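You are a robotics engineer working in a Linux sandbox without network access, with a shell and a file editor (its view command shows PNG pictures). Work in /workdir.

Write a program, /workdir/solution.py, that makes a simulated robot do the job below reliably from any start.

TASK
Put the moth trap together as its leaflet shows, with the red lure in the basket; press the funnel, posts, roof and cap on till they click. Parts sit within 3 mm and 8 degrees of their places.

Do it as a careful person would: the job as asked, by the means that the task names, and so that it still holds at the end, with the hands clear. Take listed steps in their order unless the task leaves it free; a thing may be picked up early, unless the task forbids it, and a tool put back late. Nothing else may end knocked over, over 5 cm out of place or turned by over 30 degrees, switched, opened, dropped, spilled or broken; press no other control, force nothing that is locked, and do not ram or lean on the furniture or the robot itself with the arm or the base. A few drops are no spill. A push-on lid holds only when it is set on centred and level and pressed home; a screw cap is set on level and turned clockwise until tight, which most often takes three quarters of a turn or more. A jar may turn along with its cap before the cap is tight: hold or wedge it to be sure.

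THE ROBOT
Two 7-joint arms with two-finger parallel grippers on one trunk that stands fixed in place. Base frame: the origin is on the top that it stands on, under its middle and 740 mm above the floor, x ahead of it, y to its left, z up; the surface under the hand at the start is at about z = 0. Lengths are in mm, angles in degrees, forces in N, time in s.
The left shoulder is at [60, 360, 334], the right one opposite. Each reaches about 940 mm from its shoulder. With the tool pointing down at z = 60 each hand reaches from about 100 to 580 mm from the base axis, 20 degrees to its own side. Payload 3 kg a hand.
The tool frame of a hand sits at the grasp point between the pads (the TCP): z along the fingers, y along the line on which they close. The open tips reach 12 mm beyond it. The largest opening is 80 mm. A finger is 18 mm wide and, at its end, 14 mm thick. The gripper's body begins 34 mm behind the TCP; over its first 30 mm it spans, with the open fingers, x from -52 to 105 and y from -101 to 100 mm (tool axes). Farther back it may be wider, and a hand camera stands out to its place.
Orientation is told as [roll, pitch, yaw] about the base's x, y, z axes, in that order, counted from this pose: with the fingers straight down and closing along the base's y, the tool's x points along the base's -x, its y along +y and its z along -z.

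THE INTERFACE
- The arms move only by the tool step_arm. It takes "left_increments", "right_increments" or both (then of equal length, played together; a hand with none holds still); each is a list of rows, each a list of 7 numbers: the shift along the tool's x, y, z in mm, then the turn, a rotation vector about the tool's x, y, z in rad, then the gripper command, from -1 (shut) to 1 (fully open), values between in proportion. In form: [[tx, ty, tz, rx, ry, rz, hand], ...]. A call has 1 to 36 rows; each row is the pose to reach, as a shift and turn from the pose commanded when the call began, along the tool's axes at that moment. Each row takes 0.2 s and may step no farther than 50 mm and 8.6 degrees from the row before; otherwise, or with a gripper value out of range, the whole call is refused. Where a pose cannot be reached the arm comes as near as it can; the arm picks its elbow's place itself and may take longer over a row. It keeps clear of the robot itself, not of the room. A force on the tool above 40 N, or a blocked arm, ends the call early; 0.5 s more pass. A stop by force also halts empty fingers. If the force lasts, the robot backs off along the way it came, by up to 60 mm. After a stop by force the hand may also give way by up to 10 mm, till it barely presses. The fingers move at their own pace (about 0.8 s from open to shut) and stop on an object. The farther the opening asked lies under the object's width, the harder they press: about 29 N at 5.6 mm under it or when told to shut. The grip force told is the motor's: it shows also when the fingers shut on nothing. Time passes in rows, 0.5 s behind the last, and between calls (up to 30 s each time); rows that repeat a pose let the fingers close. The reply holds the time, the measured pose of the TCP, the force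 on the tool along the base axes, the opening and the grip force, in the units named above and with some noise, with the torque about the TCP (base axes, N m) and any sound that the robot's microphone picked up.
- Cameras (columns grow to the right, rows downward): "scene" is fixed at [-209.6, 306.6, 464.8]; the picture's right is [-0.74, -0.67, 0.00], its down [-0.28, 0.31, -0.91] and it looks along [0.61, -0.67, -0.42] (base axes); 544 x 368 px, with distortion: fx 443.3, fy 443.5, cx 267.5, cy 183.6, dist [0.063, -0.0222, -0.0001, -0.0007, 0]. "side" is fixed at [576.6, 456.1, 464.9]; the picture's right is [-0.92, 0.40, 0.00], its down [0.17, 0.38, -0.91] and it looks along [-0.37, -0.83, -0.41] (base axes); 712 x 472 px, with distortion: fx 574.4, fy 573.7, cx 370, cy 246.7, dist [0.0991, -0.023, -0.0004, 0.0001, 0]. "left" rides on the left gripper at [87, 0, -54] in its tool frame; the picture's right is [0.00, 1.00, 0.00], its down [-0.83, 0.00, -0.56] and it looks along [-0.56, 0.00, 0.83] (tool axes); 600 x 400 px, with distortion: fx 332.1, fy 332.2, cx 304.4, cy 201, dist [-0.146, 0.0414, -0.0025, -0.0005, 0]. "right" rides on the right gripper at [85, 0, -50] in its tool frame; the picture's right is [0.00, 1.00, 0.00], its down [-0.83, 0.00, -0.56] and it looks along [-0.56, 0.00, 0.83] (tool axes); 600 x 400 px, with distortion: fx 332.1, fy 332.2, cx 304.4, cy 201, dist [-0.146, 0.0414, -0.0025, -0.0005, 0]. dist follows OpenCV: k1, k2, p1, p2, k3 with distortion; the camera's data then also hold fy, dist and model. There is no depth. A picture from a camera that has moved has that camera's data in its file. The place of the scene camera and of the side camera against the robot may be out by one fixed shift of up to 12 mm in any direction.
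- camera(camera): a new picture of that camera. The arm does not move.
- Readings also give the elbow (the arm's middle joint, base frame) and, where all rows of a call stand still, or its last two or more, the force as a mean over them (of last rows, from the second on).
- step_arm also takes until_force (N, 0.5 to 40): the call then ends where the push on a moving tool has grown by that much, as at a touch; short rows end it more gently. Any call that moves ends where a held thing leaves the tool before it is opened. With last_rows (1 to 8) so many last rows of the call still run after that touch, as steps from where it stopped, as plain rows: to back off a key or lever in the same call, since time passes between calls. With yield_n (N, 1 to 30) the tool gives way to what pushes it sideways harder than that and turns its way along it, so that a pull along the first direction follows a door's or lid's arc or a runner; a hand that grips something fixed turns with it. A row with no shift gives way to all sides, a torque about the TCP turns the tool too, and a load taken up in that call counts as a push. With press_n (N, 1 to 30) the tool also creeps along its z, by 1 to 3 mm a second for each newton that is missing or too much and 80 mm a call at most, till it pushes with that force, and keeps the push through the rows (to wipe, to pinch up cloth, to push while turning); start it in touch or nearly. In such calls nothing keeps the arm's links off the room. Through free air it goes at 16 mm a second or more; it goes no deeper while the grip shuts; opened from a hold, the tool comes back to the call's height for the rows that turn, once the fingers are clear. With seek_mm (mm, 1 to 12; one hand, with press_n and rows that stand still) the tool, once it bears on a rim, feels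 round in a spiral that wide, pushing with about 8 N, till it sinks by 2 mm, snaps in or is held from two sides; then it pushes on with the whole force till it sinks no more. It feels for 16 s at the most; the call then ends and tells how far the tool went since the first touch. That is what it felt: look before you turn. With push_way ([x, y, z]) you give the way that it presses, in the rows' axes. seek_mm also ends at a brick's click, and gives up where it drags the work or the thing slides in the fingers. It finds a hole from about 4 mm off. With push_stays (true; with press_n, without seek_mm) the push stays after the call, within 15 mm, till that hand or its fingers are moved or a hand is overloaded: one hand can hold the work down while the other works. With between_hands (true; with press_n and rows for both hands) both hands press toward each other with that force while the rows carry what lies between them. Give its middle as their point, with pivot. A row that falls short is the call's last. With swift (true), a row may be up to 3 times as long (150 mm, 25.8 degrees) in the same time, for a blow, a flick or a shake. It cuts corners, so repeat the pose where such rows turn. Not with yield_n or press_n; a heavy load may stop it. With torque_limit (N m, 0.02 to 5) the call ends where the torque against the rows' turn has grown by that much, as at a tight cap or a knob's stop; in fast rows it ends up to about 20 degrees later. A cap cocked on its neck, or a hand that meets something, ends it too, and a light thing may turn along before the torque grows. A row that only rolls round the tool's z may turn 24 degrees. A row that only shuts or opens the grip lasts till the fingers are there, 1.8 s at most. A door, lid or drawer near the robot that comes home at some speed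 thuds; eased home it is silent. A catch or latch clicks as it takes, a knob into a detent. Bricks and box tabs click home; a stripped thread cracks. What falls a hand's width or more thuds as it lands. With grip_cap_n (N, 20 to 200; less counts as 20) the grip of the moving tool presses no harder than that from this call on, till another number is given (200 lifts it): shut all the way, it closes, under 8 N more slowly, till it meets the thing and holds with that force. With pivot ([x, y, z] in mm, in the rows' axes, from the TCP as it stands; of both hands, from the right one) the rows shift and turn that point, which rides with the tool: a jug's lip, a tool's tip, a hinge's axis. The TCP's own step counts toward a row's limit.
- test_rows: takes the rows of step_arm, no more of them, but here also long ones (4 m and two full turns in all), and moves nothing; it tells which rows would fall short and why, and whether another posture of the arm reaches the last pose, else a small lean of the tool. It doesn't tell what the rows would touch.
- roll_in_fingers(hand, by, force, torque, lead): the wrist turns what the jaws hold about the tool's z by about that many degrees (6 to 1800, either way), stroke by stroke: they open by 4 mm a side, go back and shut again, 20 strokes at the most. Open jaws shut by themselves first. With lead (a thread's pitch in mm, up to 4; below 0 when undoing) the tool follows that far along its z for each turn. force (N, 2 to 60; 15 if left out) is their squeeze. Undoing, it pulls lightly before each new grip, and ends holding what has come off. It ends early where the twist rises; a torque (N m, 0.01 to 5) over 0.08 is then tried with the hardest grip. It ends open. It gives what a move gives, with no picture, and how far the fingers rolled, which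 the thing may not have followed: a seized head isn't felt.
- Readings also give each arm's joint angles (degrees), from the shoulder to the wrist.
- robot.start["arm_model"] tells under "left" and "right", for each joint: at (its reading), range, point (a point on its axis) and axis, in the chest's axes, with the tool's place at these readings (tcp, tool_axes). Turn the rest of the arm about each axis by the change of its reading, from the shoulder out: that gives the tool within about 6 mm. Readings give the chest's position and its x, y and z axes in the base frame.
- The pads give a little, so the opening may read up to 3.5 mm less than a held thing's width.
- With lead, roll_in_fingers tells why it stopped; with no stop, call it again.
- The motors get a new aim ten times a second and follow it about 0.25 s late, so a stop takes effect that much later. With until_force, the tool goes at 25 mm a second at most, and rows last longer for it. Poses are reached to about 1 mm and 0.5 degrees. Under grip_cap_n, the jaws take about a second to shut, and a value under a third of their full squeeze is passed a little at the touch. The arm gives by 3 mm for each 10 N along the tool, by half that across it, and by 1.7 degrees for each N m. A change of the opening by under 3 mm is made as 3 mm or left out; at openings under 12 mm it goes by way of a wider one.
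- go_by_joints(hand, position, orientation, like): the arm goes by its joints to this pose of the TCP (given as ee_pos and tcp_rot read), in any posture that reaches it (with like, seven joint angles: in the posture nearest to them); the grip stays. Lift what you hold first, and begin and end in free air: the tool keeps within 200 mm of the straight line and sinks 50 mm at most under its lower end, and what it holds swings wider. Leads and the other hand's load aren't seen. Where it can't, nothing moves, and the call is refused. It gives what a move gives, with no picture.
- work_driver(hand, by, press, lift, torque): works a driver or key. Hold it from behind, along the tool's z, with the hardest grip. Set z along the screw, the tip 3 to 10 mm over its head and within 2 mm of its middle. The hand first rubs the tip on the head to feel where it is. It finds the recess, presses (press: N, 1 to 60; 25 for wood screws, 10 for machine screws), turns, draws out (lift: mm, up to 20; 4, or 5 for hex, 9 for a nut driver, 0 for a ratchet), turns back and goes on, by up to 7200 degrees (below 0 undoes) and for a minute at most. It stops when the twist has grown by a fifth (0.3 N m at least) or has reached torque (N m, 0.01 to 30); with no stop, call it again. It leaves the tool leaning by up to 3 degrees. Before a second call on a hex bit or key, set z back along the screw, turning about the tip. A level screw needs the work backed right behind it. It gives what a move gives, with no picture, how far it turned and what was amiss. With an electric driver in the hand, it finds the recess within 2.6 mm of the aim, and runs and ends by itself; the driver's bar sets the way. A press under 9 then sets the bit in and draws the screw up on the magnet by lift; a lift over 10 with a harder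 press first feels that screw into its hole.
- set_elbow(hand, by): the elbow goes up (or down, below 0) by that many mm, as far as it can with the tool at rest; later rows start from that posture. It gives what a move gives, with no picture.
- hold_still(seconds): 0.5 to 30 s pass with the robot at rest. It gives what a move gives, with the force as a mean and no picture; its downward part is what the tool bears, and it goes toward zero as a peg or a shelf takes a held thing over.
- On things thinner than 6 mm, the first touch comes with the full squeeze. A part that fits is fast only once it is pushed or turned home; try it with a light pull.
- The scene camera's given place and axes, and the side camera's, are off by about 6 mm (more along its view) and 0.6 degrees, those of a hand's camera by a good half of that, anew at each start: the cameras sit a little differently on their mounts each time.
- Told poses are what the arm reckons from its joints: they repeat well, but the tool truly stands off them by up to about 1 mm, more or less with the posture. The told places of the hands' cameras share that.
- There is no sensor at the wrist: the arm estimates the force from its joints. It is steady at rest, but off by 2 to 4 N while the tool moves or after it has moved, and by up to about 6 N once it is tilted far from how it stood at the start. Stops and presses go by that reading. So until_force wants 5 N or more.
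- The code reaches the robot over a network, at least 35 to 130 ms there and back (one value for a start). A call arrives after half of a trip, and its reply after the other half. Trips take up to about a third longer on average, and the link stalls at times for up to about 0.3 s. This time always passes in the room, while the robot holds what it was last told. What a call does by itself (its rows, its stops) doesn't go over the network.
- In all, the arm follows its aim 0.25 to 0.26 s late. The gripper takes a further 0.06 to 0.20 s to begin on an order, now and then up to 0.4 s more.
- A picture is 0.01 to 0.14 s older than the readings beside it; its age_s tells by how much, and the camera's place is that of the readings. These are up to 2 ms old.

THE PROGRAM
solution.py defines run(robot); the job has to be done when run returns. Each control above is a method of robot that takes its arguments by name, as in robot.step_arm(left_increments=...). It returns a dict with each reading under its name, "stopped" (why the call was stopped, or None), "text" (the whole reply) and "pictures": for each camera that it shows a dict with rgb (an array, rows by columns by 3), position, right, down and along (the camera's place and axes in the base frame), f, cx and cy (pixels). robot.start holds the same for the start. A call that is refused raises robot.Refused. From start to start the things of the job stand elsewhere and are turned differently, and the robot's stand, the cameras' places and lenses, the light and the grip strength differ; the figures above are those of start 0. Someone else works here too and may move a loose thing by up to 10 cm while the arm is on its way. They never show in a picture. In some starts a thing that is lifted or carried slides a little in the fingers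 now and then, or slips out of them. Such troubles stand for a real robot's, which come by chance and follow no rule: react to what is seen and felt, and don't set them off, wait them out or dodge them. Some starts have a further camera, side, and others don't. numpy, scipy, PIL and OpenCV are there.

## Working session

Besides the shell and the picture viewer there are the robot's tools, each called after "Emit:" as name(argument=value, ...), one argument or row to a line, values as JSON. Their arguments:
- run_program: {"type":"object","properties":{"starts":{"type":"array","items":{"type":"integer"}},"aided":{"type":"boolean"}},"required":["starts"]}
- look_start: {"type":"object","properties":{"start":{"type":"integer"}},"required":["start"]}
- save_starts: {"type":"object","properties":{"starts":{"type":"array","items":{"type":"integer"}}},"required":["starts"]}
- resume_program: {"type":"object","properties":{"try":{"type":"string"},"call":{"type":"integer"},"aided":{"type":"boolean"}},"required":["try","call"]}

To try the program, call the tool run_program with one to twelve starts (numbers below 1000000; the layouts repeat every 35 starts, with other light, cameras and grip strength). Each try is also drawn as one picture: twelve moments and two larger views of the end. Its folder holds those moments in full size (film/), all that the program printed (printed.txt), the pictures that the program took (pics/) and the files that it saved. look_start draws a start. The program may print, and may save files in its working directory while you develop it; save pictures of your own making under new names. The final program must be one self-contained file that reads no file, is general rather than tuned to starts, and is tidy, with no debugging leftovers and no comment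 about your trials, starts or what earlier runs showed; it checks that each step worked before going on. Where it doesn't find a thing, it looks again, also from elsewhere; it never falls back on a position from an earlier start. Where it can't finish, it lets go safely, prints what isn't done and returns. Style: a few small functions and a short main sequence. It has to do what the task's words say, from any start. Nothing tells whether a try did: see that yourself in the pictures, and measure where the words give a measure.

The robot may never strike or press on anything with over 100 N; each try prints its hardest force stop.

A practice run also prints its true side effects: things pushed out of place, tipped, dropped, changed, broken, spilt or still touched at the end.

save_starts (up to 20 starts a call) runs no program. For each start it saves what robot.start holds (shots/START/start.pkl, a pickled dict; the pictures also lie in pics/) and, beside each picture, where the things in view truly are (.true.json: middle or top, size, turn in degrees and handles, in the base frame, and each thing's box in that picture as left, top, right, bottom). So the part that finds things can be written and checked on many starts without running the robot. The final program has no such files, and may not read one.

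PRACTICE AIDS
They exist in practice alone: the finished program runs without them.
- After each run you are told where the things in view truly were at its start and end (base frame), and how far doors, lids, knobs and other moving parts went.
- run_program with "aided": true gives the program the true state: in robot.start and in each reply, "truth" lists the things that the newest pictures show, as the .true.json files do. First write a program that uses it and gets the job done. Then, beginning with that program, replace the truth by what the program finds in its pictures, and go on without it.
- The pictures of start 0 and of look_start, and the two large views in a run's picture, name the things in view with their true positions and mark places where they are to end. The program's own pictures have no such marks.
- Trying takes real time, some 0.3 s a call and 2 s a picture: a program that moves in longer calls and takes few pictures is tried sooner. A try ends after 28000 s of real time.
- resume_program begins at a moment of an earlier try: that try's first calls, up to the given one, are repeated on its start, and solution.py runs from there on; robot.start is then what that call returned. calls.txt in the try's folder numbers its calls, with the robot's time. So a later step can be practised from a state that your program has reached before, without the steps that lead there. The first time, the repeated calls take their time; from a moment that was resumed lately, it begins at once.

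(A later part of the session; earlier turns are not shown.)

```bash
cd /workdir; head -c 29000 dev/p5.py
```

```text
# ---------------------------------------------------------------- the job

ALL_ROUND = range(0, 360, 15)
# Places of the tool (x, y, z), yaw and pitch from which the hand camera sees the table.
OUTLOOKS = [((400, -400, 380), 0, 40), ((330, -300, 340), 0, 50), ((430, -220, 380), 0, 25),
            ((340, -100, 380), 20, 42), ((420, 0, 380), 20, 28), ((260, 80, 380), 55, 40)]
HOVER, PAD_MIDDLE = 50, 3
SURE = 0.27


def fingertip(tool):
    """The height of the lowest corner of the fingers at a tool pose."""
    return tool[2, 3] - np.abs(tool[2, :3]) @ (9, 0, 12)


def level_jaws(tool):
    return abs(tool[2, 1]) < 0.15


class Part:
    """A part of the trap: how it looks, where it is gripped, where it belongs, and where it is now.

    The fingers close on a width, at a distance off the part's axis, with their tips at a height over its foot.
    The foot of the part meets the trap at the height rim, slides in freely down to tight, and ends at its seat.
    After a fall it may rest at one of the tilts.
    """

    def __init__(self, name, shape, colour, width, off, tips, seat, rim, tight, clicks, tilts):
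        self.name, self.shape, self.colour, self.clicks, self.tilts = name, shape, colour, clicks, tilts
        self.width, self.off, self.tips, self.opening = width, off, tips, min(width + 22, 80)
        self.seat, self.rim, self.tight = frame(seat), rim, tight
        self.pose, self.placed, self.fallen, self.was_at, self.not_at = None, False, False, [], []
        self.sure = 0.19 if colour == "green" else SURE

    def rest(self, tilt=0):
        """Its pose, with its middle over the origin, when it rests on the table at this tilt."""
        turned = frame(turn=spin(1, tilt))
        return frame(-self.middle(turned) * (1, 1, 0) - (0, 0, self.bottom(turned))) @ turned

    def bottom(self, pose):
        return min(pose[2, 3] + z * pose[2, 2] - r * np.hypot(*pose[2, :2]) for r, z in self.shape.outlines[0][1])

    def middle(self, pose):
        return carry(pose, (0, 0, self.shape.height / 2))

    def grips(self, pose):
        """The tool poses, in the part's frame, by which it can be taken from this pose, each with a cost."""
        if self.shape is BUCKET:
            turns = [(around, yaw, 0) for around in ALL_ROUND for yaw in (90, 270)]
        elif self.shape is FUNNEL:
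            turns = [(around, yaw + skew, abs(skew) / 4) for around in (0, 180) for yaw in (90, 270) for skew in range(-60, 61, 20)]
        elif self.shape is ROOF:
            turns = [(0, yaw + skew, 0) for yaw in (0, 180) for skew in range(-45, 46, 15)]
        else:
            turns = [(0, yaw, 0) for yaw in ALL_ROUND]
        grips = []
        for (around, yaw, cost), pitch in product(turns, range(-180, 180, 12)):
            height = self.tips + 9 * spin(1, abs(pitch))[0].sum() if abs(pitch) < 100 else 6
            tool = pose @ frame(turn=spin(2, around)) @ tool_pose((self.off, 0, height), yaw, pitch) @ frame((0, 0, -PAD_MIDDLE))
            if tool[2, 2] < -0.47 and (level_jaws(tool) or tilt_of(pose) < 45):
                lift = max(0, self.bottom(pose) + 1.5 - fingertip(tool))
                grips.append((frame((0, 0, -0.7 * lift)) @ np.linalg.inv(pose) @ raised(tool, lift), cost + 0.35 * min(abs(pitch), 100)))
        return grips

    def low(self, hold):
        """How low its foot gets on the trap while it is so held: the fingers cannot follow the lure into the basket."""
        return self.rim + 5 - fingertip(np.linalg.inv(hold)) if self.shape is LURE else self.seat[2, 3]

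    def over_seat(self, trap, foot):
        """Its pose over its place on the trap, with its foot at this height."""
        return trap @ frame((*self.seat[:2, 3], foot))

    def forget(self):
        """Notes that it is not where it was thought to be."""
        self.was_at.append(self.middle(self.pose)[:2])
        self.pose = None

    def doubt(self, place):
        """How much it speaks against a place that it is far from where the part was, or has been tried."""
        trail = np.linspace(self.was_at[:1], self.was_at[-1:], 10) if self.was_at else place[:2]
        away = np.linalg.norm(trail - place[:2], axis=-1).min()
        return max(0, away - 110) / 2000 + 0.06 * sum(np.linalg.norm(place - tried) < 20 for tried in self.not_at)

    def body(self):
        return self.shape, self.pose

    def cylinders(self):
        """Upright cylinders (x, y, radius, top) that cover the part."""
        radius, height = self.shape.radius, self.shape.height
        if tilt_of(self.pose) > 10:
            return [(x, y, r, z + r) for x, y, z, r in self.balls(self.pose)]
        steps = {ROOF: [(0, radius, 4), (0, 20, height), (SOCKETS_AT, 9, 12), (-SOCKETS_AT, 9, 12)]}.get(self.shape, [(0, radius, height)])
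        return [(*carry(self.pose, (x, 0, 0))[:2], r, self.pose[2, 3] + top) for x, r, top in steps]

    def balls(self, pose):
        """Balls (x, y, z, radius) that cover the part at a pose."""
        radius = min(self.shape.radius, 16)
        ring = spin(2, np.arange(0, 360, 30 if radius < self.shape.radius else 360)) @ (self.shape.radius - radius, 0, 0)
        return [(*carry(pose, spot + (0, 0, z)), radius) for spot in ring for z in np.arange(min(radius, 8), self.shape.height, 1.6 * radius)]


def trap_parts():
    """The parts in the order of the leaflet."""
    return [Part("bucket", BUCKET, "white", 6, 49.3, 64, (0, 0, 0), 0, 0, False, (0, 82)),
            Part("funnel", FUNNEL, "yellow", 18, SOCKETS_AT, 31.3, (0, 0, 58.6), 84.3, 60, True, (0,)),
            Part("first post", POST, "green", 14, 0, 38, (SOCKETS_AT, 0, 88.7), 100.6, 90.5, True, (90,)),
            Part("second post", POST, "green", 14, 0, 38, (-SOCKETS_AT, 0, 88.7), 100.6, 90.5, True, (90,)),
            Part("roof", ROOF, "green", 39.5, 0, 5.3, (0, 0, 146), 158.7, 147.5, True, (0,)),
            Part("basket", BASKET, "white", 22, 0, 35.7, (0, 0, 132.7), 161.7, 161, False, (0, 82, 180)),
            Part("red lure", LURE, "red", 11, 0, 17, (0, 0, 137), 175.3, 137, False, (0, 90)),
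            Part("cap", CAP, "yellow", 30, 0, 2.5, (0, 0, 167.3), 175.3, 169, True, (0, 90, 122, 180))]


class Bench:
    """The work place: the arm, its camera, the parts, and the trap that grows out of them."""

    def __init__(self, robot):
        self.robot, self.parts = robot, trap_parts()
        self.held = self.hold = self.trap = self.grey = None
        self.arm = Arm(robot, self.obstacles)
        self.mount = self.told_mount = np.linalg.inv(self.arm.pose) @ camera_pose(robot.start["pictures"]["right"])

    def others(self, *but):
        return [part for part in self.parts if part.pose is not None and part is not self.held and part not in but]

    def obstacles(self, *but):
        return [cylinder for part in self.others(*but) for cylinder in part.cylinders()]

    def built(self):
        return [part for part in self.parts if part.placed]

    def hiding(self, view, *but):
        """The bodies, other than these parts and what is fast to them, that may hide something in this view."""
        but = [*but, *(self.built() if any(part.placed for part in but) else [])]
        return [part.body() for part in self.others(*but)] + ([(self.held.shape, view.tool @ self.hold)] if self.held else [])

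    def deck(self):
        """The height and the radius of the flat top of the trap, as far as it is built."""
        shapes = [part.shape for part in self.built()]
        return (149.8, ROOF.radius) if ROOF in shapes else (88.5, FUNNEL.radius) if FUNNEL in shapes else (3.5, 40)

    # ------------------------------------------------------------ looking

    def look(self):
        picture = self.robot.camera(camera="right")["pictures"]["right"]
        self.arm.pose = camera_pose(picture) @ np.linalg.inv(self.told_mount)
        return View(picture, self.arm.pose @ self.mount, self.arm.pose, self.arm.opening)

    def look_from(self, choices):
        """A view from the best in each list of tool poses, as far as the arm can get there."""
        views = []
        for poses in choices:
            cost, _, q = self.arm.cheapest([(pose, 20 * (1 + pose[2, 2])) for pose in poses])
            if cost < 60 and self.arm.travel(q):
                views.append(self.look())
        return views

    def look_round(self):
        """Views of the whole table."""
        return self.look_from([[tool_pose(*outlook)] for outlook in OUTLOOKS[::-1 if self.arm.pose[1, 3] > -150 else 1]])

    def look_about(self, place):
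        """Slanting views of a place on the table from all its sides."""
        back = np.linalg.inv(self.mount @ frame((0, 0, 330)))
        return self.look_from([[frame((*place, 0), spin(2, side) @ spin(1, 148) @ spin(2, roll)) @ back for roll in range(0, 360, 30)]
                               for side in range(0, 360, 60)])

    def calibrate(self, views):
        """Finds how the camera sits on the hand from where it sees the finger pads."""
        fits = [fit(view, [(Fingers(view.opening), np.eye(4))], view.tool, (4, 4, 4, 0.15, 0.15, 0.15), None) for view in views]
        errors = np.array([np.linalg.inv(pose) @ view.tool for view, (pose, quality) in zip(views, fits) if quality > 0.55])
        if not len(errors):
            raise Trouble("the camera does not see the fingers")
        self.mount = frame(np.median(errors[:, :3, 3], 0), Rotation.from_matrix(errors[:, :3, :3]).mean().as_matrix()) @ self.told_mount
        LOG("calibration", six(self.mount @ np.linalg.inv(self.told_mount)), [round(float(q), 2) for _, q in fits])  #dev
        for view in views:
            view.eye = view.tool @ self.mount

    def survey(self):
        """Looks over the table for the parts and for what stands about."""
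        self.arm.open_to(80)
        views = self.look_round()
        self.calibrate(views)
        self.grey = table_colour(views)
        wall, leaflet = survey_room(views, self.grey)
        self.arm.room.wall, self.arm.room.leaflet = wall, leaflet
        for part in sorted(self.parts, key=lambda part: -part.shape.radius):
            part.pose = self.spot(part, views, part.sure)
        heights = clutter_heights(views, self.grey, [part.body() for part in self.others()])
        x, y, _ = np.moveaxis(COARSE, 2, 0)
        self.arm.room = Room(wall, leaflet, heights * (x > 170) * (x < leaflet - 15) * (y > wall + 15))
        LOG("room", wall, leaflet)  #dev

    def match(self, view, part, pose, spread, turn=3, tilt=0.3):
        """The pose of a part in a view, close to the given one, and how sure that is."""
        hiding, middle = self.hiding(view, part), frame(part.middle(pose))
        body = np.linalg.inv(middle) @ pose
        found, quality = fit(view, [(part.shape, body)], middle, (spread, spread, 0.6 + tilt / 3, tilt, tilt, turn), hiding)
        return found @ body, quality * colour_share(view, self.grey, part.shape, part.colour, found @ body, hiding)

    def match_turned(self, view, part, pose, spread):
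        """Like match, for a part that may be turned any way about the upright."""
        if lying(pose):
            turns = range(0, 360, 20)
        elif part.shape in (FUNNEL, ROOF):
            turns, pose, spread = range(0, 180, 12), self.match(view, part, pose, spread)[0], 0.3
        else:
            turns = [0]
        middle = frame(part.middle(pose))
        poses = [middle @ frame(turn=spin(2, turn)) @ np.linalg.inv(middle) @ pose for turn in turns]
        return max((self.match(view, part, turned, spread, 6 if len(turns) > 1 else 0.1) for turned in poses), key=lambda result: result[1])

    def rests(self, part):
        """The poses, over the origin, in which a part may be found, each with the cells of the table where it may."""
        room, (x, y, _) = self.arm.room, np.moveaxis(TABLE, 2, 0)
        table = (x < room.leaflet - 10) & (y > room.wall + 5) & (y < 220)
        for cx, cy, radius, _ in STAND:
            table &= np.hypot(x - cx, y - cy) > radius + 20
        standing = part.seat if part.placed else frame((0, 0, 4 if part.shape is POST else 0))
        rests = [(standing, table)]
        if part.fallen and not part.placed:
            rests += [(part.rest(tilt), table) for tilt in part.tilts if tilt]
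            if self.trap is not None and part.shape.radius < 50:
                height, radius = self.deck()
                rests += [(raised(part.rest(tilt), height), np.hypot(x - self.trap[0, 3], y - self.trap[1, 3]) < radius) for tilt in part.tilts]
        return rests

    def spot(self, part, views, sure):
        """Where these views show a part at least so surely, or None."""
        known, found = self.hiding(views[-1], part), []
        for rest, cells in self.rests(part):
            level = [body for body in known if body[1][2, 3] + body[0].height > part.bottom(rest) + 30 or part.bottom(rest) < 50]
            for guess in likely_places(views, self.grey, part.shape, part.colour, rest, level, cells):
                middle = part.middle(guess)
                near = sorted((view for view in views if view.shows(middle[None], [(Fingers(view.opening), view.tool)] + known)[0]),
                              key=lambda view: np.linalg.norm(view.project(middle) - (300, 170)))[:3]
                results = sorted(((*self.match(view, part, guess, 4, 10), view) for view in near), key=lambda result: -result[1])[:2]
                if results:
                    quality = np.mean([result[1] for result in results]) - part.doubt(middle) - 0.04 * (len(results) < 2)
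                    found.append((quality, slid(guess, results[0][0]), results[0][2]))
        quality, pose, view = max(found, key=lambda result: result[0], default=(0, None, None))
        LOG("   spot", part.name, len(views), [(round(float(f[0]), 2), *part.middle(f[1]).round().astype(int).tolist(), round(tilt_of(f[1]))) for f in sorted(found, key=lambda f: -f[0])[:5]])  #dev
        return slid(pose, self.match_turned(view, part, pose, 1)[0]) if quality > sure else None

    def search(self, part):
        """Looks for a part from where the hand is, and then from more and more other places."""
        views = [self.look()]
        pose = self.spot(part, views, part.sure + 0.12)
        for place in [None, *part.was_at[:1], *part.was_at[1:][-1:], (330, -180) if self.trap is None else self.trap[:2, 3]]:
            if pose is None:
                views += self.look_round() if place is None else self.look_about(place)
                pose = self.spot(part, views, part.sure)
        if pose is None:
            raise Trouble("the %s is nowhere to be seen" % part.name)
        return pose

    def examine(self, view, part):
        """How a fallen part lies in a close view, and how sure that is. It may lean on something."""
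        place = frame(part.middle(part.pose) * (1, 1, 0))
        cell = tuple(np.int32((place[:2, 3] - TABLE[0, 0, :2]) / CELL + 0.5).clip(0, np.array(TABLE.shape[:2]) - 1))
        guesses = [place @ rest for rest, cells in self.rests(part) if cells[cell] and abs(part.bottom(rest) - part.bottom(part.pose)) < 20]
        results = [(part.pose, *self.match(view, part, part.pose, 4, 6), 0.02)]
        results += [(guess, *self.match_turned(view, part, guess, 4), 0) for guess in guesses]
        guess, pose, quality, _ = max(results, key=lambda result: result[2] + result[3])
        leaning, better = self.match(view, part, pose, 3, 5, tilt=7)
        LOG("   examine", [(round(tilt_of(r[1])), round(float(r[2]), 2)) for r in results], "lean", round(tilt_of(leaning)), round(float(better), 2))  #dev
        return (leaning, better) if better > quality + 0.1 else (slid(guess, pose), quality)

    def set_trap(self, pose):
        self.trap = slid(np.eye(4), pose)
        for part in self.built():
            part.pose = self.trap @ part.seat

    def see_trap(self, view, spread):
        """Measures the trap in a view: its pose there, or None if it is not where it was."""
        built = self.built()
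        pose, quality = fit(view, [(part.shape, part.seat) for part in built], self.trap,
                            (spread, spread, 0.7, 0.3, 0.3, spread if len(built) > 1 else 0.001), self.hiding(view, *built))
        LOG("   trap", round(float(quality), 2), six(np.linalg.inv(self.trap) @ pose))  #dev
        if quality < SURE:
            return None
        self.set_trap(pose @ raised(np.eye(4), built[-1].seat[2, 3]))
        return pose

    def see_held(self, view):
        """Measures how the part sits in the fingers. It may have slid, turned, or both; too little of the lure shows for a turn."""
        pivot = frame(view.tool[:3, 3], spin(2, yaw_of(view.tool @ frame(turn=spin(2, 90)))))
        body, hiding = np.linalg.inv(pivot) @ view.tool @ self.hold, [part.body() for part in self.others()]
        mishaps = [((0.3, 0.3, 0.3, 0.2, 0.2, 0.3), 0), ((0.4, 0.4, 6, 0.4, 2, 0.6), 0.06),
                   ((0.4, 0.6, 0.6, 5, 2, 1), 0.06), ((0.6, 5, 6, 8, 2, 3), 0.2)][:2 if self.held.shape is LURE else 4]
        results = [(*fit(view, [(self.held.shape, body)], pivot, spread, hiding), doubt) for spread, doubt in mishaps]
        pose, _, _ = max(results, key=lambda result: result[1] - result[2])
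        LOG("   held", *[x for r in results for x in (round(float(r[1]), 2), six(np.linalg.inv(pivot) @ r[0]))])  #dev
        self.carry(np.linalg.inv(view.tool) @ pose @ body)

    def carry(self, hold):
        self.hold, self.arm.load, self.arm.held_width = hold, self.held.balls(hold), self.held.width

    def height_over_seat(self, part):
        """How far over its seat a picture shows a part that was let go over it; None if it is not there."""
        view, part.placed = self.look(), False
        trap = slid(self.trap, frame(self.trap[:3, 3], part.pose[:3, :3])) if part.shape is FUNNEL else self.see_trap(view, 1.5)
        trap, hiding = self.trap if trap is None else trap, self.hiding(view, part)
        if part.shape is LURE:
            pose, quality = trap @ part.seat, 1
        else:
            spread = (1.5, 1.5, 1.5, 1.5, 1.5, 3) if part.shape is FUNNEL else (0.5, 0.5, 2.5, 1.5, 1.5, 0.5)
            pose, quality = max((fit(view, [(part.shape, np.eye(4))], part.over_seat(trap, foot), spread, hiding)
                                 for foot in np.arange(part.seat[2, 3], part.rim, 7)), key=lambda result: result[1])
        quality *= colour_share(view, self.grey, part.shape, part.colour, pose, hiding)
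        LOG("   seated", round(float(quality), 2), six(np.linalg.inv(trap @ part.seat) @ pose))  #dev
        if quality < part.sure:
            return None
        part.placed = True
        self.set_trap(pose if part.shape is FUNNEL else self.trap)
        return (np.linalg.inv(trap @ part.seat) @ pose)[2, 3]

    # ------------------------------------------------------------ planning

    def site(self, part):
        """The place near a part that is in easy reach and leaves the hand room at the other parts."""
        room = self.arm.room
        places = np.r_[part.middle(part.pose)[None, :2], COARSE[..., :2].reshape(-1, 2)]
        (x, y), reach = places.T, np.linalg.norm(places - SHOULDER[:2], axis=1)
        spare = [reach - 310, 600 - reach, room.leaflet - 85 - x, y - room.wall - 140, x - 190, 90 - y]
        for other in self.others(part):
            outward = other.pose[:2, 3] - SHOULDER[:2]
            leaning = max(0, 320 / np.linalg.norm(outward) - 1) * (other.shape.radius < 50)
            hand = np.linspace(0, 0.7 * leaning * outward, 8) + other.pose[:2, 3]
            need = max(100 if other.shape is POST else 125, other.shape.radius + 68)
            spare.append(np.linalg.norm(places[:, None] - hand, axis=2).min(1) - need)
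        for lowest, need in ((0, 65), (70, 120)):
            clutter = np.r_[COARSE[room.heights > lowest], [(0, 1e4, 0)]]
            spare.append(np.linalg.norm(places[:, None] - clutter[:, :2], axis=2).min(1) - need)
        way = np.linalg.norm(places - places[0], axis=1)
        self.spare = np.min(spare, 0)  #dev
        return frame((*places[np.argmax(np.min(spare, 0).clip(None, 20) - 0.03 * way - 15 * (way > 0))], 0))

    def stopovers(self, part):
        """Poses, each with a cost, in which a part that cannot go straight on the trap may be put down."""
        if part.shape is BUCKET:
            return [(self.site(part), 0)]
        if tilt_of(part.pose) < 45:
            return []
        site, (height, _) = self.site(part), self.deck()
        stops = [] if part.shape is POST else [(site, 50)] + [(self.trap @ frame((0, y, height)), 50) for y in (-46, 46)]
        for turn in range(0, 360, 45):
            pose = site @ frame(turn=spin(2, turn)) @ part.rest(max(tilt for tilt in part.tilts if tilt < 160))
            grips = [(pose @ grip, cost + 100 * (grip[2, 2] > -0.47)) for grip, cost in part.grips(pose) if grip[2, 2] < -0.1]
            onward = self.arm.cheapest(grips, HOVER, (part.opening, self.obstacles(part)))[0]
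            stops += [(raised(pose, drop), 40 + onward + drop) for drop in (0, 25)]
        return stops

    def plan_stop(self, part, hold, stops):
        """What it costs to put a part so held down at the best of these stopovers, and its pose there."""
        poses = [(stop @ frame(turn=spin(2, turn)), cost) for stop, cost in stops for turn in ALL_ROUND]
        poses = [(pose, cost) for pose, cost in poses if level_jaws(pose @ np.linalg.inv(hold)) and (pose @ np.linalg.inv(hold))[2, 2] < 0.15]
        cost, index, _ = self.arm.cheapest([(pose @ np.linalg.inv(hold), cost) for pose, cost in poses], HOVER, (part.opening, self.obstacles(part)))
        return cost, None if index is None else poses[index][0]

    def plan_turn(self, part, hold):
        """What it costs to put a part so held on the trap, and the turn against the trap that is best for it."""
        if self.trap is None or hold[2, 2] > -0.3:
            return np.inf, None
        turns, low = [frame(turn=spin(2, turn)) for turn in ((0, 180) if part.shape is ROOF else ALL_ROUND)], part.low(hold)
        goals = [(part.over_seat(self.trap, low) @ turn @ np.linalg.inv(hold), 0) for turn in turns]
        cost, index, _ = self.arm.cheapest(goals, part.rim - low + 40)
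        return cost, None if index is None else turns[index]

    def plan_grip(self, part, pose, stops):
        """The best way to take a part from a pose: its cost, the grip, the joint angles over it, and the stopover if any."""
        fingers = (part.opening, self.obstacles(part))
        picks = [(*self.arm.rate(pose @ grip, HOVER, fingers), grip, extra) for grip, extra in part.grips(pose)]
        best, onward = (np.inf, None, None, None), {}
        for cost, q, grip, extra in sorted(picks, key=lambda pick: pick[0] + pick[3]):
            if cost + extra + 3 >= best[0]:
                break
            kind, hold = tuple(grip[:3, :3].round(2).flat if part.shape in (ROOF, FUNNEL) else grip[2].round(2)), np.linalg.inv(grip)
            if kind not in onward:
                direct = self.plan_turn(part, hold)[0] if hold[2, 2] < -0.47 else np.inf
                onward[kind] = min((direct, None), self.plan_stop(part, hold, [stop for stop in stops if stop[1] < direct]), key=lambda way: way[0])
            if cost + extra + onward[kind][0] < best[0]:
                best = (cost + extra + onward[kind][0], grip, q, onward[kind][1])
        LOG("   plan", np.round(best[0]), *([] if best[1] is None else (six(best[1] @ frame(turn=DOWN)), best[2].round(), best[3] is not None and ("stop", best[3][:3, 3], round(tilt_of(best[3]))))))  #dev
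        return best

    # ------------------------------------------------------------ handling

    def reach_round(self, part):
        """Brings the open fingers round a part; gives the pose in which it is to be put down on the way, if any."""
        self.arm.open_to(part.opening)
        for _ in range(8):
            if part.pose is None:
                part.pose = self.search(part)
            poses, stops = [part.pose], self.stopovers(part)
            if lying(part.pose) and part.shape in (POST, LURE):
                poses.append(part.pose @ frame((0, 0, part.shape.height), spin(1, 180)))
            _, grip, q, stop, part.pose = min(((*self.plan_grip(part, pose, stops), pose) for pose in poses), key=lambda plan: plan[0])
            if grip is None:
                part.not_at.append(part.middle(part.pose))
                part.forget()
            elif self.arm.travel(q) and self.close_in(part, grip):
                return stop
            else:
                self.arm.shunned.append(q)
        raise Trouble("the fingers do not get round the " + part.name)

    def close_in(self, part, grip):
        """Lowers the open fingers round a part, looking on the way; False if it is not where it was thought to be."""
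        arm = self.arm
        for height, leeway in ((18, 15), (0, 3)):
            planned, view = part.pose @ grip, self.look()
            if height and part.fallen:
                pose, quality = self.examine(view, part)
            else:
                results = [self.match(view, part, part.pose, 1.2, 1)] + ([self.match_turned(view, part, part.pose, 4)] if height else [])
                pose, quality = max(results, key=lambda result: result[1])
                pose = slid(part.pose, pose)
            LOG("   close", part.name, round(float(quality), 2), six(np.linalg.inv(part.pose) @ pose))  #dev
            goal = raised(pose @ grip, height)
            if quality < part.sure:
                part.not_at.append(part.middle(part.pose))
                part.forget()
            else:
                part.pose = pose
                if np.linalg.norm((pose @ grip - planned)[:3, 3]) < leeway and (goal[:3, :3] * planned[:3, :3]).sum() > 2.9:
                    arm.step(goal, pace=5 if height else 3, until_force=10)
            if part.pose is None or arm.miss(goal) > 2.5:
                self.rise(planned)
                return False
        return True

    def take(self, part):
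        """Grips a part and lifts it; gives the pose in which it is to be put down on the way, if any."""
        arm, stop = self.arm, self.reach_round(part)
        arm.open_to(0)
        view = self.look()
        results = [self.match(view, part, part.pose, spread, 2, tilt=2 if part.fallen else 0.3) for spread in (1, 4)]
        pose = results[int(results[1][1] > results[0][1] + 0.06)][0]
        LOG("   gripped", *[x for r in results for x in (round(float(r[1]), 2), six(np.linalg.inv(part.pose) @ r[0]))])  #dev
        if abs(arm.opening - part.width) > 3.5 or arm.miss(pose @ np.linalg.inv(part.pose) @ arm.pose) > 4.5:
            arm.shunned.append(arm.q)
            raise Lost("the fingers did not close well on the " + part.name)
        arm.heard, arm.shunned, part.was_at, part.not_at, self.held = "", [], [part.middle(pose)[:2]], [], part
        self.carry(np.linalg.inv(view.tool) @ pose)
        arm.step(raised(arm.pose, HOVER), pace=8, wait=1)
        return stop

    def rise(self, over):
        """Takes the hand straight up until it hovers over a pose."""
        height = over[2, 3] + HOVER - self.arm.pose[2, 3]
        if height > 3:
            self.arm.step(raised(self.arm.pose, height), pace=10)

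    def let_go(self, part):
        """Opens the fingers and takes them up off a part."""
        if self.held:
            part.pose = self.arm.pose @ self.hold
        self.held, self.arm.load = None, []
        self.arm.open_to(part.opening)
        self.rise(self.arm.pose)

    def set_down(self, part, pose):
        """Puts the held part down at a pose, turned about its own axis as suits the arm, and sees how it stands."""
        arm, (_, pose) = self.arm, self.plan_stop(part, self.hold, [(pose, 0)])
        if pose is None:
            raise Trouble("there is no room to put the %s down" % part.name)
        arm.approach([(pose @ np.linalg.inv(self.hold), 0)], HOVER, (part.opening, self.obstacles()))
        self.see_held(self.look())
        arm.step(raised(pose @ np.linalg.inv(self.hold), 12), pace=8, until_force=10)
        arm.step(raised(pose @ np.linalg.inv(self.hold), -2), pace=2, until_force=5)
        self.let_go(part)
        seen, quality = self.match(self.look(), part, pose, 4)
        LOG("   set down", round(float(quality), 2), six(np.linalg.inv(pose) @ seen))  #dev
        part.pose, part.was_at = slid(pose, seen), []
        if quality < part.sure:
            part.fallen = True
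            part.forget()

    def stand_bucket(self, bucket):
        """Moves the bucket if there is no room to build where it is; tells whether it stands well."""
        if bucket.pose is None:
            bucket.pose = self.search(bucket)
        site = self.site(bucket)
        LOG("site", site[:2, 3], "spare here", round(self.spare[0]), "best", round(self.spare.max()))  #dev
        if lying(bucket.pose) or np.linalg.norm((site - bucket.pose)[:2, 3]) > 12:
            self.set_down(bucket, self.take(bucket))
            r
```

```bash
cd /workdir; tail -c +29001 dev/p5.py; cat dev/devhooks.py dev/build.sh dev/brief.sh dev/sub.py
```

```text
eturn False
        bucket.placed = True
        self.set_trap(bucket.pose)
        return True

    def find_trap(self):
        """Looks for the trap after it has been moved."""
        top = [part for part in self.built() if part.shape.radius > 50][-1]
        pose = self.search(top)
        self.set_trap(pose if pose[:2, 0] @ self.trap[:2, 0] > 0 else pose @ frame(turn=spin(2, 180)))

    def bring(self, part):
        """Carries the held part over its place; gives the turn against the trap in which it is to go on."""
        for _ in range(4):
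            _, turn = self.plan_turn(part, self.hold)
            if turn is None:
                raise Trouble("the arm does not reach the trap with the " + part.name)
            goal = part.over_seat(self.trap, part.rim + 40) @ turn @ np.linalg.inv(self.hold)
            self.arm.approach([(goal @ frame((-max(0, part.shape.radius - 20), 0, 0)), 0)])
            view = self.look()
            self.see_held(view)
            if self.see_trap(view, 4) is not None:
                return turn
            self.find_trap()
        raise Trouble("the trap is not to be made out")

    def insert(self, part):
        """Lowers the held part onto its place, feels for the hole if it meets the rim, and pushes it in."""
        arm, turn = self.arm, self.bring(part)
        seen = self.trap

        def goal(foot):
            return frame(part.over_seat(seen, foot)[:3, 3], (self.trap @ turn)[:3, :3]) @ np.linalg.inv(self.hold)

        arm.step(goal(part.rim + 22))
        for _ in range(6):
            for gap in (12, 5):
                arm.step(goal(part.rim + gap), pace=6)
                view = self.look()
                self.see_held(view)
                fresh = self.see_trap(view, 2 if gap > 5 else 1)
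                seen = seen if fresh is None else fresh
            LOG("   off", six(np.linalg.inv(goal(part.rim + 5)) @ arm.pose))  #dev
            low = part.low(self.hold)
            arm.step(goal(low - 3), pace=2, until_force=6)
            LOG("   foot", self.foot(), "tight", part.tight)  #dev
            if self.foot() > max(part.tight, low) + 3:
                arm.press(9, seek_mm=3)
                LOG("   sought", self.foot())  #dev
            if self.foot() < max(part.tight, low) + 3 and self.push_in(part):
                return
            arm.step(raised(arm.pose, part.rim + 12 - self.foot()), pace=6)
        raise Trouble("the %s does not go in" % part.name)

    def foot(self):
        return (self.arm.pose @ self.hold)[2, 3]

    def push_in(self, part):
        """Presses the held part down; tells whether it has gone in."""
        for force in () if part.shape in (FUNNEL, LURE) else (15, 22, 30, 30, 30):
            before = self.foot()
            if self.arm.clicked():
                break
            self.arm.press(force)
            LOG("   pressed", force, self.foot(), "seat", part.seat[2, 3])  #dev
            if before - self.foot() < 0.5 and force == 30 or not part.clicks and self.foot() < part.seat[2, 3] + 2:
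                break
        return self.foot() < part.rim - 3

    def hover(self, part):
        """Holds the fingers over a part's place on the trap; gives the tool's pose, in the part's frame, for pressing on it."""
        wide = part.shape is FUNNEL
        self.arm.open_to(80 if wide else 8 if part.shape is ROOF else 0)
        yaws = [yaw + skew for yaw in (0, 180) for skew in (-30, 0, 30)] if wide else ALL_ROUND
        goals = [tool_pose((0, 0, (29.9 if wide else part.shape.height) + 12), yaw) for yaw in yaws]
        for _ in range(3):
            index = self.arm.approach([(self.trap @ part.seat @ goal, 0) for goal in goals], HOVER)
            if wide or self.see_trap(self.look(), 4) is not None:
                return goals[index]
            self.find_trap()
        raise Trouble("the trap is not to be made out")

    def press_on_top(self, goal, height):
        """Presses a part down with the fingertips, from a height over the tool pose at which it is home."""
        arm = self.arm
        arm.step(raised(goal, max(height, 0) + 8), pace=6, until_force=8)
        arm.step(raised(goal, -3), pace=2, until_force=6)
        for force in (12, 20, 27, 32, 32):
            if not arm.clicked():
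                arm.press(force)
        self.rise(arm.pose)

    def at_seat(self, part):
        return part.pose is not None and self.trap is not None and np.linalg.norm((part.pose - self.trap @ part.seat)[:2, 3]) < 10

    def mount_part(self, part):
        """Takes a part a step nearer to its seat: fetches it and puts it on, or presses it. Tells whether it is home."""
        def home(height):
            return height is not None and height < 2.5 and (self.arm.clicked() or not part.clicks)

        if not self.at_seat(part):
            stop = self.take(part)
            if stop is not None:
                self.set_down(part, stop)
                return False
            self.insert(part)
            self.let_go(part)
        if home(self.height_over_seat(part)):
            return True
        touch, height = self.hover(part), self.height_over_seat(part)
        if height is None:
            part.fallen = True
            part.forget()
        elif not home(height):
            self.press_on_top(part.pose @ touch, height)
        return home(height)

    def persist(self, step, part):
        """Repeats a step until it tells that it has worked, also after the part got out of the fingers."""
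        for _ in range(9):
            try:
                if step(part):
                    return
            except Lost as why:
                print("Again, as", why)
                self.let_go(part)
                part.fallen = True
                if not self.at_seat(part):
                    part.forget()
        raise Trouble("the %s does not get home" % part.name)

    def stand_back(self):
        """Puts down what is still held and takes the hand away."""
        try:
            if self.held:
                self.set_down(self.held, self.held.pose)
        except Lost:
            self.let_go(self.held)
        self.arm.approach([(tool_pose(*outlook), 0) for outlook in OUTLOOKS])


def colour_share(view, grey, shape, colour, pose, hiding):
    """How much of a body at this pose has its colour in the view, where seven tenths count as all."""
    if colour == "white":
        colour = "pale"
    points = np.random.default_rng(0).uniform((-1, -1, 0), 1, (3000, 3)) * (shape.radius, shape.radius, shape.height)
    points = carry(pose, points[shape.holds(points)][:150])
    pixels = np.int32(view.project(points[view.shows(points, [(Fingers(view.opening), view.tool), *hiding])]))
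    return min(1, likeness(view, grey, colour)[pixels[:, 1], pixels[:, 0]].sum() / (0.7 * len(pixels) + 1))


def run(robot):
    bench = Bench(robot)
    WATCH(bench)  #dev
    left = list(bench.parts)
    try:
        park_left_arm(robot)
        bench.survey()
        while left:
            LOG("=====", left[0].name)  #dev
            bench.persist(bench.mount_part if bench.built() else bench.stand_bucket, left[0])
            left.pop(0)
        print("The trap is together.")
    except Trouble as why:
        print("Not done, as %s. Still to go on: %s." % (why, ", ".join(part.name for part in left)))
    try:
        bench.stand_back()
    except Trouble as why:
        print("Not clear of the work:", why)


import pickle, sys, time
np.set_printoptions(suppress=True,precision=1,linewidth=200)
NPIC=[0]; T0=time.time()
def six(T): return np.r_[T[:3,3],np.degrees(Rotation.from_matrix(T[:3,:3]).as_rotvec())]
def callers(n):
    f=sys._getframe(n); names=[]
    while f and len(names)<3 and f.f_code.co_name!='<module>':
        if f.f_code.co_name[0]!='<': names.append(f.f_code.co_name)
        f=f.f_back
    return '<'.join(names)
def TRACE(arm,r):
    ex=[l for l in r['text'].split('\n') if not l.startswith(('clock','left','right_','right joints','chest','truth','head','stops so far'))]
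    ex=['TOUCH' if 'changed by as much' in l else l[:150] for l in ex]
    LOG('  %6.1f'%r['clock'],callers(3),arm.pose[:3,3].round(1),np.array(r['right_tcp_rot']).round(1),'F',np.array(r['right_contact_force']),'o',arm.opening,'g',r['right_grip_force'],arm.q.round().astype(int),*ex)
def LOG(*a):
    with open('log.txt','a') as f: print(*a,file=f)
TNAME={'bucket':'trap bucket','funnel':'trap funnel','roof':'trap roof','basket':'lure basket','red lure':'red lure','first post':'roof post','second post':'roof post','cap':'basket cap'}
def WATCH(bench):
    real=bench.robot
    class Proxy:
        def __getattr__(self,k): return getattr(real,k)
        def camera(self,camera):
            r=real.camera(camera=camera); p=r['pictures'][camera]; arm=bench.arm
            state=[(q.name,q.pose,q.placed,q.seat) for q in bench.parts]
            with open('pics.pkl','ab') as f: pickle.dump(dict(p,tag=callers(3),tool=arm.pose.copy(),truth=r.get('truth'),opening=arm.opening,q=arm.q,mount=bench.mount,told=bench.told_mount,grey=bench.grey,state=state,held=bench.held and bench.held.name,hold=bench.hold,trap=bench.trap,room=(arm.room.wall,arm.room.leaflet)),f)
            note=[]
            for q in bench.parts:
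                pose=camera_pose(p)@np.linalg.inv(bench.told_mount)@bench.hold if q is bench.held else q.pose
                ts=[t for t in r.get('truth') or [] if t['name']==TNAME[q.name]]
                if pose is None or not ts: continue
                c=carry(pose,(0,0,q.shape.height/2+.4)); t=min(ts,key=lambda t:np.linalg.norm(c-t['centre'])); d=np.array(t['centre'])-c
                if q is bench.held or (np.linalg.norm(d)>6 or t['tilt']>1) and (len(ts)>1 or q.shape is not POST): note.append('%s%s d=%s tilt %s/%.0f'%('HELD ' if q is bench.held else '',q.name,d@arm.pose[:3,:3] if q is bench.held else d,t['tilt'],tilt_of(pose)))
            LOG('     pic',NPIC[0],'t%.0f'%(time.time()-T0),*note); NPIC[0]+=1
            return r
    bench.robot=Proxy(); DROPHOOK(bench)
DROP=None
def DROPHOOK(bench):
    if not DROP or not bench.robot.start.get('truth'): return
    import zlib
    rng=np.random.default_rng(zlib.crc32(bench.robot.start['pictures']['right']['rgb'].tobytes()))
    name=DROP[rng.integers(len(DROP))]; done=[]; take=bench.take
    def dropping(part):
        stop=take(part)
        if part.name==name and not done:
            done.append(1); arm=bench.arm
            way=np.r_[(bench.trap if bench.trap is not None else frame((350,-200,0)))[:2,3]-arm.pose[:2,3],0]; way*=rng.uniform(10,45)/np.linalg.norm(way); way[2]=rng.uniform(40,130)
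            LOG('DROP',name,way); g=(part.width+14)/40-1; k=rng.integers(2,5)
            rows=[[*(arm.pose[:3,:3].T@way*(i+1)/7),0,0,0,-1 if i<k else min(g,1)] for i in range(7)]
            arm.grip=min(g,1); arm.take(bench.robot.step_arm(right_increments=rows)); arm.step(arm.pose,wait=4)
            raise Lost('dropped for practice')
        return stop
    bench.take=dropping
cd /workdir; cat dev/p1.py dev/p2.py dev/p3.py dev/p4.py dev/p5.py dev/devhooks.py > solution.py; [ -n "$1" ] && echo "DROP=$1" >> solution.py; python3 -m py_compile solution.py
# brief.sh run from-part [to-part]
sed -n "/===== $2/,/===== ${3:-XXX}/p" runs/$1/log.txt | grep -v "look_from\|pic [0-9]* t[0-9]*$\|swing<travel\|   choose" | sed 's/follow<step<//; s/ g [0-9.]* \[[-0-9 ]*\]//' | cut -c1-${W:-190}
def sub(f,a,b):
    f='/workdir/dev/%s.py'%f; s=open(f).read(); assert s.count(a)==1,(f,a,s.count(a)); open(f,'w').write(s.replace(a,b))
def between(f,a,z,b):
    f='/workdir/dev/%s.py'%f; s=open(f).read(); assert s.count(a)==1,(f,a,s.count(a)); i=s.index(a); j=s.index(z,i+1); open(f,'w').write(s[:i]+b+s[j:])
```

```bash
cd /workdir; grep -n "DROP" runs/017_start14*/log.txt; sh dev/brief.sh 017_start142 "first post" roof | head -90
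```

```text
runs/017_start140/log.txt:280:DROP red lure [ -2.1 -29.4 126.8]
runs/017_start141/log.txt:352:DROP red lure [  2.   24.4 109.3]
runs/017_start142/log.txt:117:DROP first post [13.8 -7.3 92.8]
runs/017_start143/log.txt:246:DROP basket [  5.9  21.5 105.3]
runs/017_start144/log.txt:156:DROP second post [-11.3  30.7 103.5]
runs/017_start145/log.txt:222:DROP basket [-17.   30.1  82.6]
runs/017_start146/log.txt:157:DROP second post [17.4 17.4 61.1]
runs/017_start147/log.txt:280:DROP red lure [-4.2 41.4 59.7]
===== first post
   106.5 open_to [ 386.1 -375.1  142.8] [  0.   -0.1 118.3] F [ 0.   0.  -0.4] o 35.6
   plan 34.0 [  0.    2.6  51.8 -46.7  46.7  80.9] [ 47.   3.   4. 165. -39.  69.  -8.] False
   close first post 0.44 [-2.2 -2.   0.   0.   0.   0.2]
   114.4 close_in [ 239.2 -296.8   73.6] [ 0.1 60.1 93.5] F [-0.9 -1.5 -1.5] o 35.6
   close first post 0.41 [-0.1 -0.4  0.   0.   0.  -0.1]
   116.4 close_in [ 237.7 -297.2   55.9] [ 0.1 60.1 93.5] F [ 0.  -2.  -2.1] o 35.6
   117.7 open_to [ 237.7 -297.2   56. ] [ 0.1 60.1 93.5] F [-0.1 -2.  -1.9] o 12.8
   gripped 0.39 [-0.6  0.   0.1  0.1 -0.  -0.4] 0.39 [-0.6  0.   0.3  0.1  0.  -0. ]
   120.1 take [ 237.7 -296.7  106.2] [ 0.1 60.1 93.5] F [-0.3 -2.  -3. ] o 12.8
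DROP first post [13.8 -7.3 92.8]
   122.1 dropping<mount_part<persist [ 251.6 -304.   198.7] [ 0.2 59.8 93.7] F [ 0.7 -2.2 -2.3] o 27.8
   123.8 dropping [ 251.7 -304.   198.5] [ 0.2 59.9 93.7] F [ 0.8 -2.1 -2.2] o 27.8
   124.8 open_to [ 251.7 -304.   198.4] [ 0.2 59.9 93.7] F [ 0.6 -2.4 -2.2] o 35.8
   126.6 rise [ 251.7 -304.1  249.4] [ 0.2 59.8 93.7] F [-1.4 -2.  -2.1] o 35.8
   127.4 open_to [ 251.8 -304.2  249.3] [ 0.1 59.9 93.7] F [-1.3 -2.1 -2. ] o 35.8
   spot first post 1 [(0.11, 471, -299, 39, 0), (0.11, 471, -298, 39, 0), (-0.04, 203, -277, 7, 90)]
   spot first post 7 [(0.46, 228, -242, 7, 90), (0.35, 219, -242, 39, 0), (0.34, 248, -220, 39, 0), (0.27, 220, -242, 39, 0)]
   plan 121.0 [  -9.5    0.    -0.3 -155.9    0.    90. ] [ 44.   3.  -6. 164.  -3.  43.  -2.] ('stop', array([240.7, -59.7,   6.9]), 90)
   plan 67.0 [  9.5   0.   47.6  73.2  -0.  164.4] [ 43.   8.  -5. 159.  -3.  55.  -2.] False
     pic 29 t170 first post d=[-4.  -2.8  0.1] tilt 90/90
   examine [(90, 0.47), (0, 0.32), (90, 0.47)] lean 90 0.47
   close first post 0.47 [ 0.  -0.3 -3.5 -0.4 -0.   0. ]
   153.5 close_in [ 234.4 -235.8   34.1] [-0.3 41.8 41.2] F [ 2.2 -0.1 -1. ] o 35.8
     pic 30 t173 first post d=[-1.4 -0.6  0.1] tilt 90/90
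   close first post 0.45 [ 0.   0.2 -0.1 -0.2  0.   0. ]
   155.3 close_in [ 234.4 -236.2   27.2] [ 0.4 42.1 41.5] F [ 1.7 -0.9 -0.2] o 35.6 TOUCH
   156.7 rise [ 233.9 -236.6   66.3] [ 0.3 42.  41.4] F [ 0.7 -1.3 -1.6] o 35.8
   plan 81.0 [  9.5  -0.   47.6  73.2  -0.  164.4] [ 21.   8.  15. 160.  -6.  55.   1.] False
   plan 119.0 [  -9.5    0.    -0.3 -155.9    0.    90. ] [  0.   3.  35. 164.  -7.  43.   1.] ('stop', array([240.7, -59.7,   6.9]), 90)
     pic 31 t179 first post d=[-1.5 -0.2  0.1] tilt 90/90
   examine [(90, 0.36), (0, 0.31), (90, 0.45)] lean 90 0.44
   close first post 0.45 [  -0.    -0.6    0.2   -0.    -0.2 -180. ]
   plan 87.0 [ -9.5   0.   47.6  -0.  -48.    0. ] [ 65.   8. -26. 160.   2.  54.  -5.] False
   plan 116.0 [  9.5   0.   -0.3   0.  120.    0. ] [  1.   3.  35. 164.  -6.  43.   1.] ('stop', array([240.7, -59.7,   6.9]), 90)
     pic 32 t188 first post d=[-1.4 -0.7  0.1] tilt 90/90
   examine [(90, 0.47), (0, 0.3), (90, 0.46)] lean 90 0.36
   close first post 0.47 [ 0.  -0.4 -0.  -0.1  0.   0. ]
   168.4 close_in [ 233.7 -236.1   34.7] [ 0.1 41.8 41.2] F [ 1.6  0.1 -1.3] o 35.8
     pic 33 t192 first post d=[-1.6 -0.4  0.1] tilt 90/90
   close first post 0.46 [ 0.  -0.1 -0.4  0.2 -0.  -0. ]
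   170.2 close_in [ 234.5 -236.4   26.9] [ 0.2 41.9 41.3] F [ 2.2  0.9 -0.7] o 35.8 TOUCH
   171.6 rise [ 234.3 -236.7   67.1] [ 0.1 41.8 41.2] F [ 0.5 -1.2 -0.7] o 35.8
   plan 98.0 [ -9.5   0.   47.6  -0.  -48.    0. ] [-11.  11.  45. 160. -14.  56.   7.] False
   plan 120.0 [  9.5   0.   -0.3   0.  120.    0. ] [  0.   3.  35. 164.  -6.  43.   1.] ('stop', array([240.7, -59.7,   6.9]), 90)
     pic 34 t198 first post d=[-1.4 -0.   0.1] tilt 90/90
   examine [(90, 0.45), (0, 0.34), (90, 0.45)] lean 88 0.38
   close first post 0.45 [ 0.   0.3  0.4 -0.1 -0.   0. ]
   179.9 close_in [ 234.5 -236.5   34.2] [ 0.  42.  41.1] F [ 0.4 -1.7 -0.5] o 35.8
     pic 35 t202 first post d=[-1.5 -0.6  0.1] tilt 90/90
   close first post 0.48 [ 0.  -0.  -0.4  0.   0.  -0. ]
   181.6 close_in [ 233.6 -236.3   27.7] [ 0.  42.  41.1] F [-1.4 -0.2 -1.3] o 35.8 TOUCH
   183.0 rise [ 233.5 -236.2   66.3] [ 0.  41.9 41.2] F [ 0.7 -1.  -2.4] o 35.8
   plan 95.0 [ -9.5   0.   47.6   0.  -48.    0. ] [-115.   -8.  154.  160.    2.   54.   -5.] False
   plan 128.0 [  9.5  -0.   -0.3  -0.  120.   -0. ] [ 85.   4. -46. 164.   2.  43.  -5.] ('stop', array([240.7, -59.7,   6.9]), 90)
     pic 36 t210 first post d=[-1.2 -0.3  0.1] tilt 90/90
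   examine [(90, 0.46), (0, 0.31), (90, 0.46)] lean 89 0.45
   close first post 0.46 [ 0.  -0.3  0.4 -0.2  0.   0. ]
   193.1 close_in [ 234.6 -236.6   34. ] [ 0.5 41.9 41.8] F [ 1.2 -0.8 -0.8] o 35.8
     pic 37 t214 first post d=[-1.6 -0.4  0.1] tilt 90/90
   close first post 0.45 [ 0.  -0.2 -0.1  0.1  0.  -0. ]
   195.2 close_in [ 234.1 -236.4   21.6] [ 0.6 42.  41.9] F [ 1.  -1.2  0.7] o 35.6 TOUCH
   196.8 rise [ 233.5 -236.6   66. ] [-0.1 41.8 41.4] F [ 1.1 -0.7 -2.2] o 35.8
   plan 95.0 [ -9.5   0.   47.6   0.  -48.   -0. ] [-89. -12. 130. 160.   9.  55. -11.] False
   plan 147.0 [  9.5   0.   -0.3  -0.  120.   -0. ] [-54. -25. 103. 163.  34.  50. -29.] ('stop', array([240.7, -59.7,   6.9]), 90)
     pic 38 t219 first post d=[-1.7 -0.2  0.1] tilt 90/90
   examine [(90, 0.47), (0, 0.3), (90, 0.47)] lean 90 0.37
   close first post 0.47 [ 0.   0.4  0.1  0.   0.  -0. ]
   202.3 close_in [ 234.2 -236.8   34. ] [-0.1 42.  41. ] F [ 1.8 -0.5 -1.4] o 35.8
     pic 39 t222 first post d=[-1.6 -0.5  0.1] tilt 90/90
   close first post 0.44 [ 0.  -0.3  0.  -0.1  0.   0. ]
   204.4 close_in [ 234.4 -236.7   21.4] [ 0.3 42.1 41.3] F [1.4 0.1 0.8] o 35.8 TOUCH
   206.0 rise [ 234.6 -236.5   66.7] [ 0.2 42.  41.2] F [ 1.1 -0.4 -1.7] o 35.8
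   plan 98.0 [ -9.5  -0.   47.6  -0.  -48.    0. ] [-64. -27. 112. 159.  28.  60. -26.] False
   plan 146.0 [  9.5   0.   -0.3   0.  120.    0. ] [-54. -25. 103. 163.  34.  50. -29.] ('stop', array([240.7, -59.7,   6.9]), 90)
     pic 40 t232 first post d=[-1.7 -0.4  0.1] tilt 90/90
   examine [(90, 0.48), (0, 0.28), (90, 0.48)] lean 90 0.48
   close first post 0.48 [ 0.   0.2 -0.  -0.2 -0.   0. ]
   213.1 close_in [ 235.  -236.2   35. ] [ 0.2 41.9 41.6] F [ 0.5 -1.3 -1.4] o 35.8
     pic 41 t236 first post d=[-1.5 -0.6  0.1] tilt 90/90
   close first post 0.48 [ 0.  -0.2  0.   0.3 -0.  -0. ]
   215.4 close_in [ 234.  -236.5   21.6] [-0.2 42.2 41.3] F [1.9 1.3 1.2] o 35.8 TOUCH
   217.0 rise [ 233.9 -236.6   66. ] [-0.3 42.1 41.3] F [ 1.5 -0.5 -1.2] o 35.8
   plan 101.0 [ -9.5   0.   47.6  -0.  -48.   -0. ] [-40.  26.  68. 158. -32.  62.  22.] False
   plan 146.0 [  9.5   0.   -0.3  -0.  120.   -0. ] [-52.  26.  77. 162. -39.  53.  25.] ('stop', array([240.7, -59.7,   6.9]), 90)
     pic 42 t242 first post d=[-1.8 -0.3  0.1] tilt 90/90
   examine [(90, 0.49), (0, 0.32), (90, 0.49)] lean 81 0.39
   close first post 0.49 [ 0.   0.6 -0.2 -0.1 -0.   0. ]
   224.7 close_in [ 234.6 -236.    33.8] [-0.1 42.1 41.2] F [ 1.2 -1.4 -1.6] o 35.8
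     pic 43 t246 first post d=[-1.2 -0.7  0.1] tilt 90/90
```

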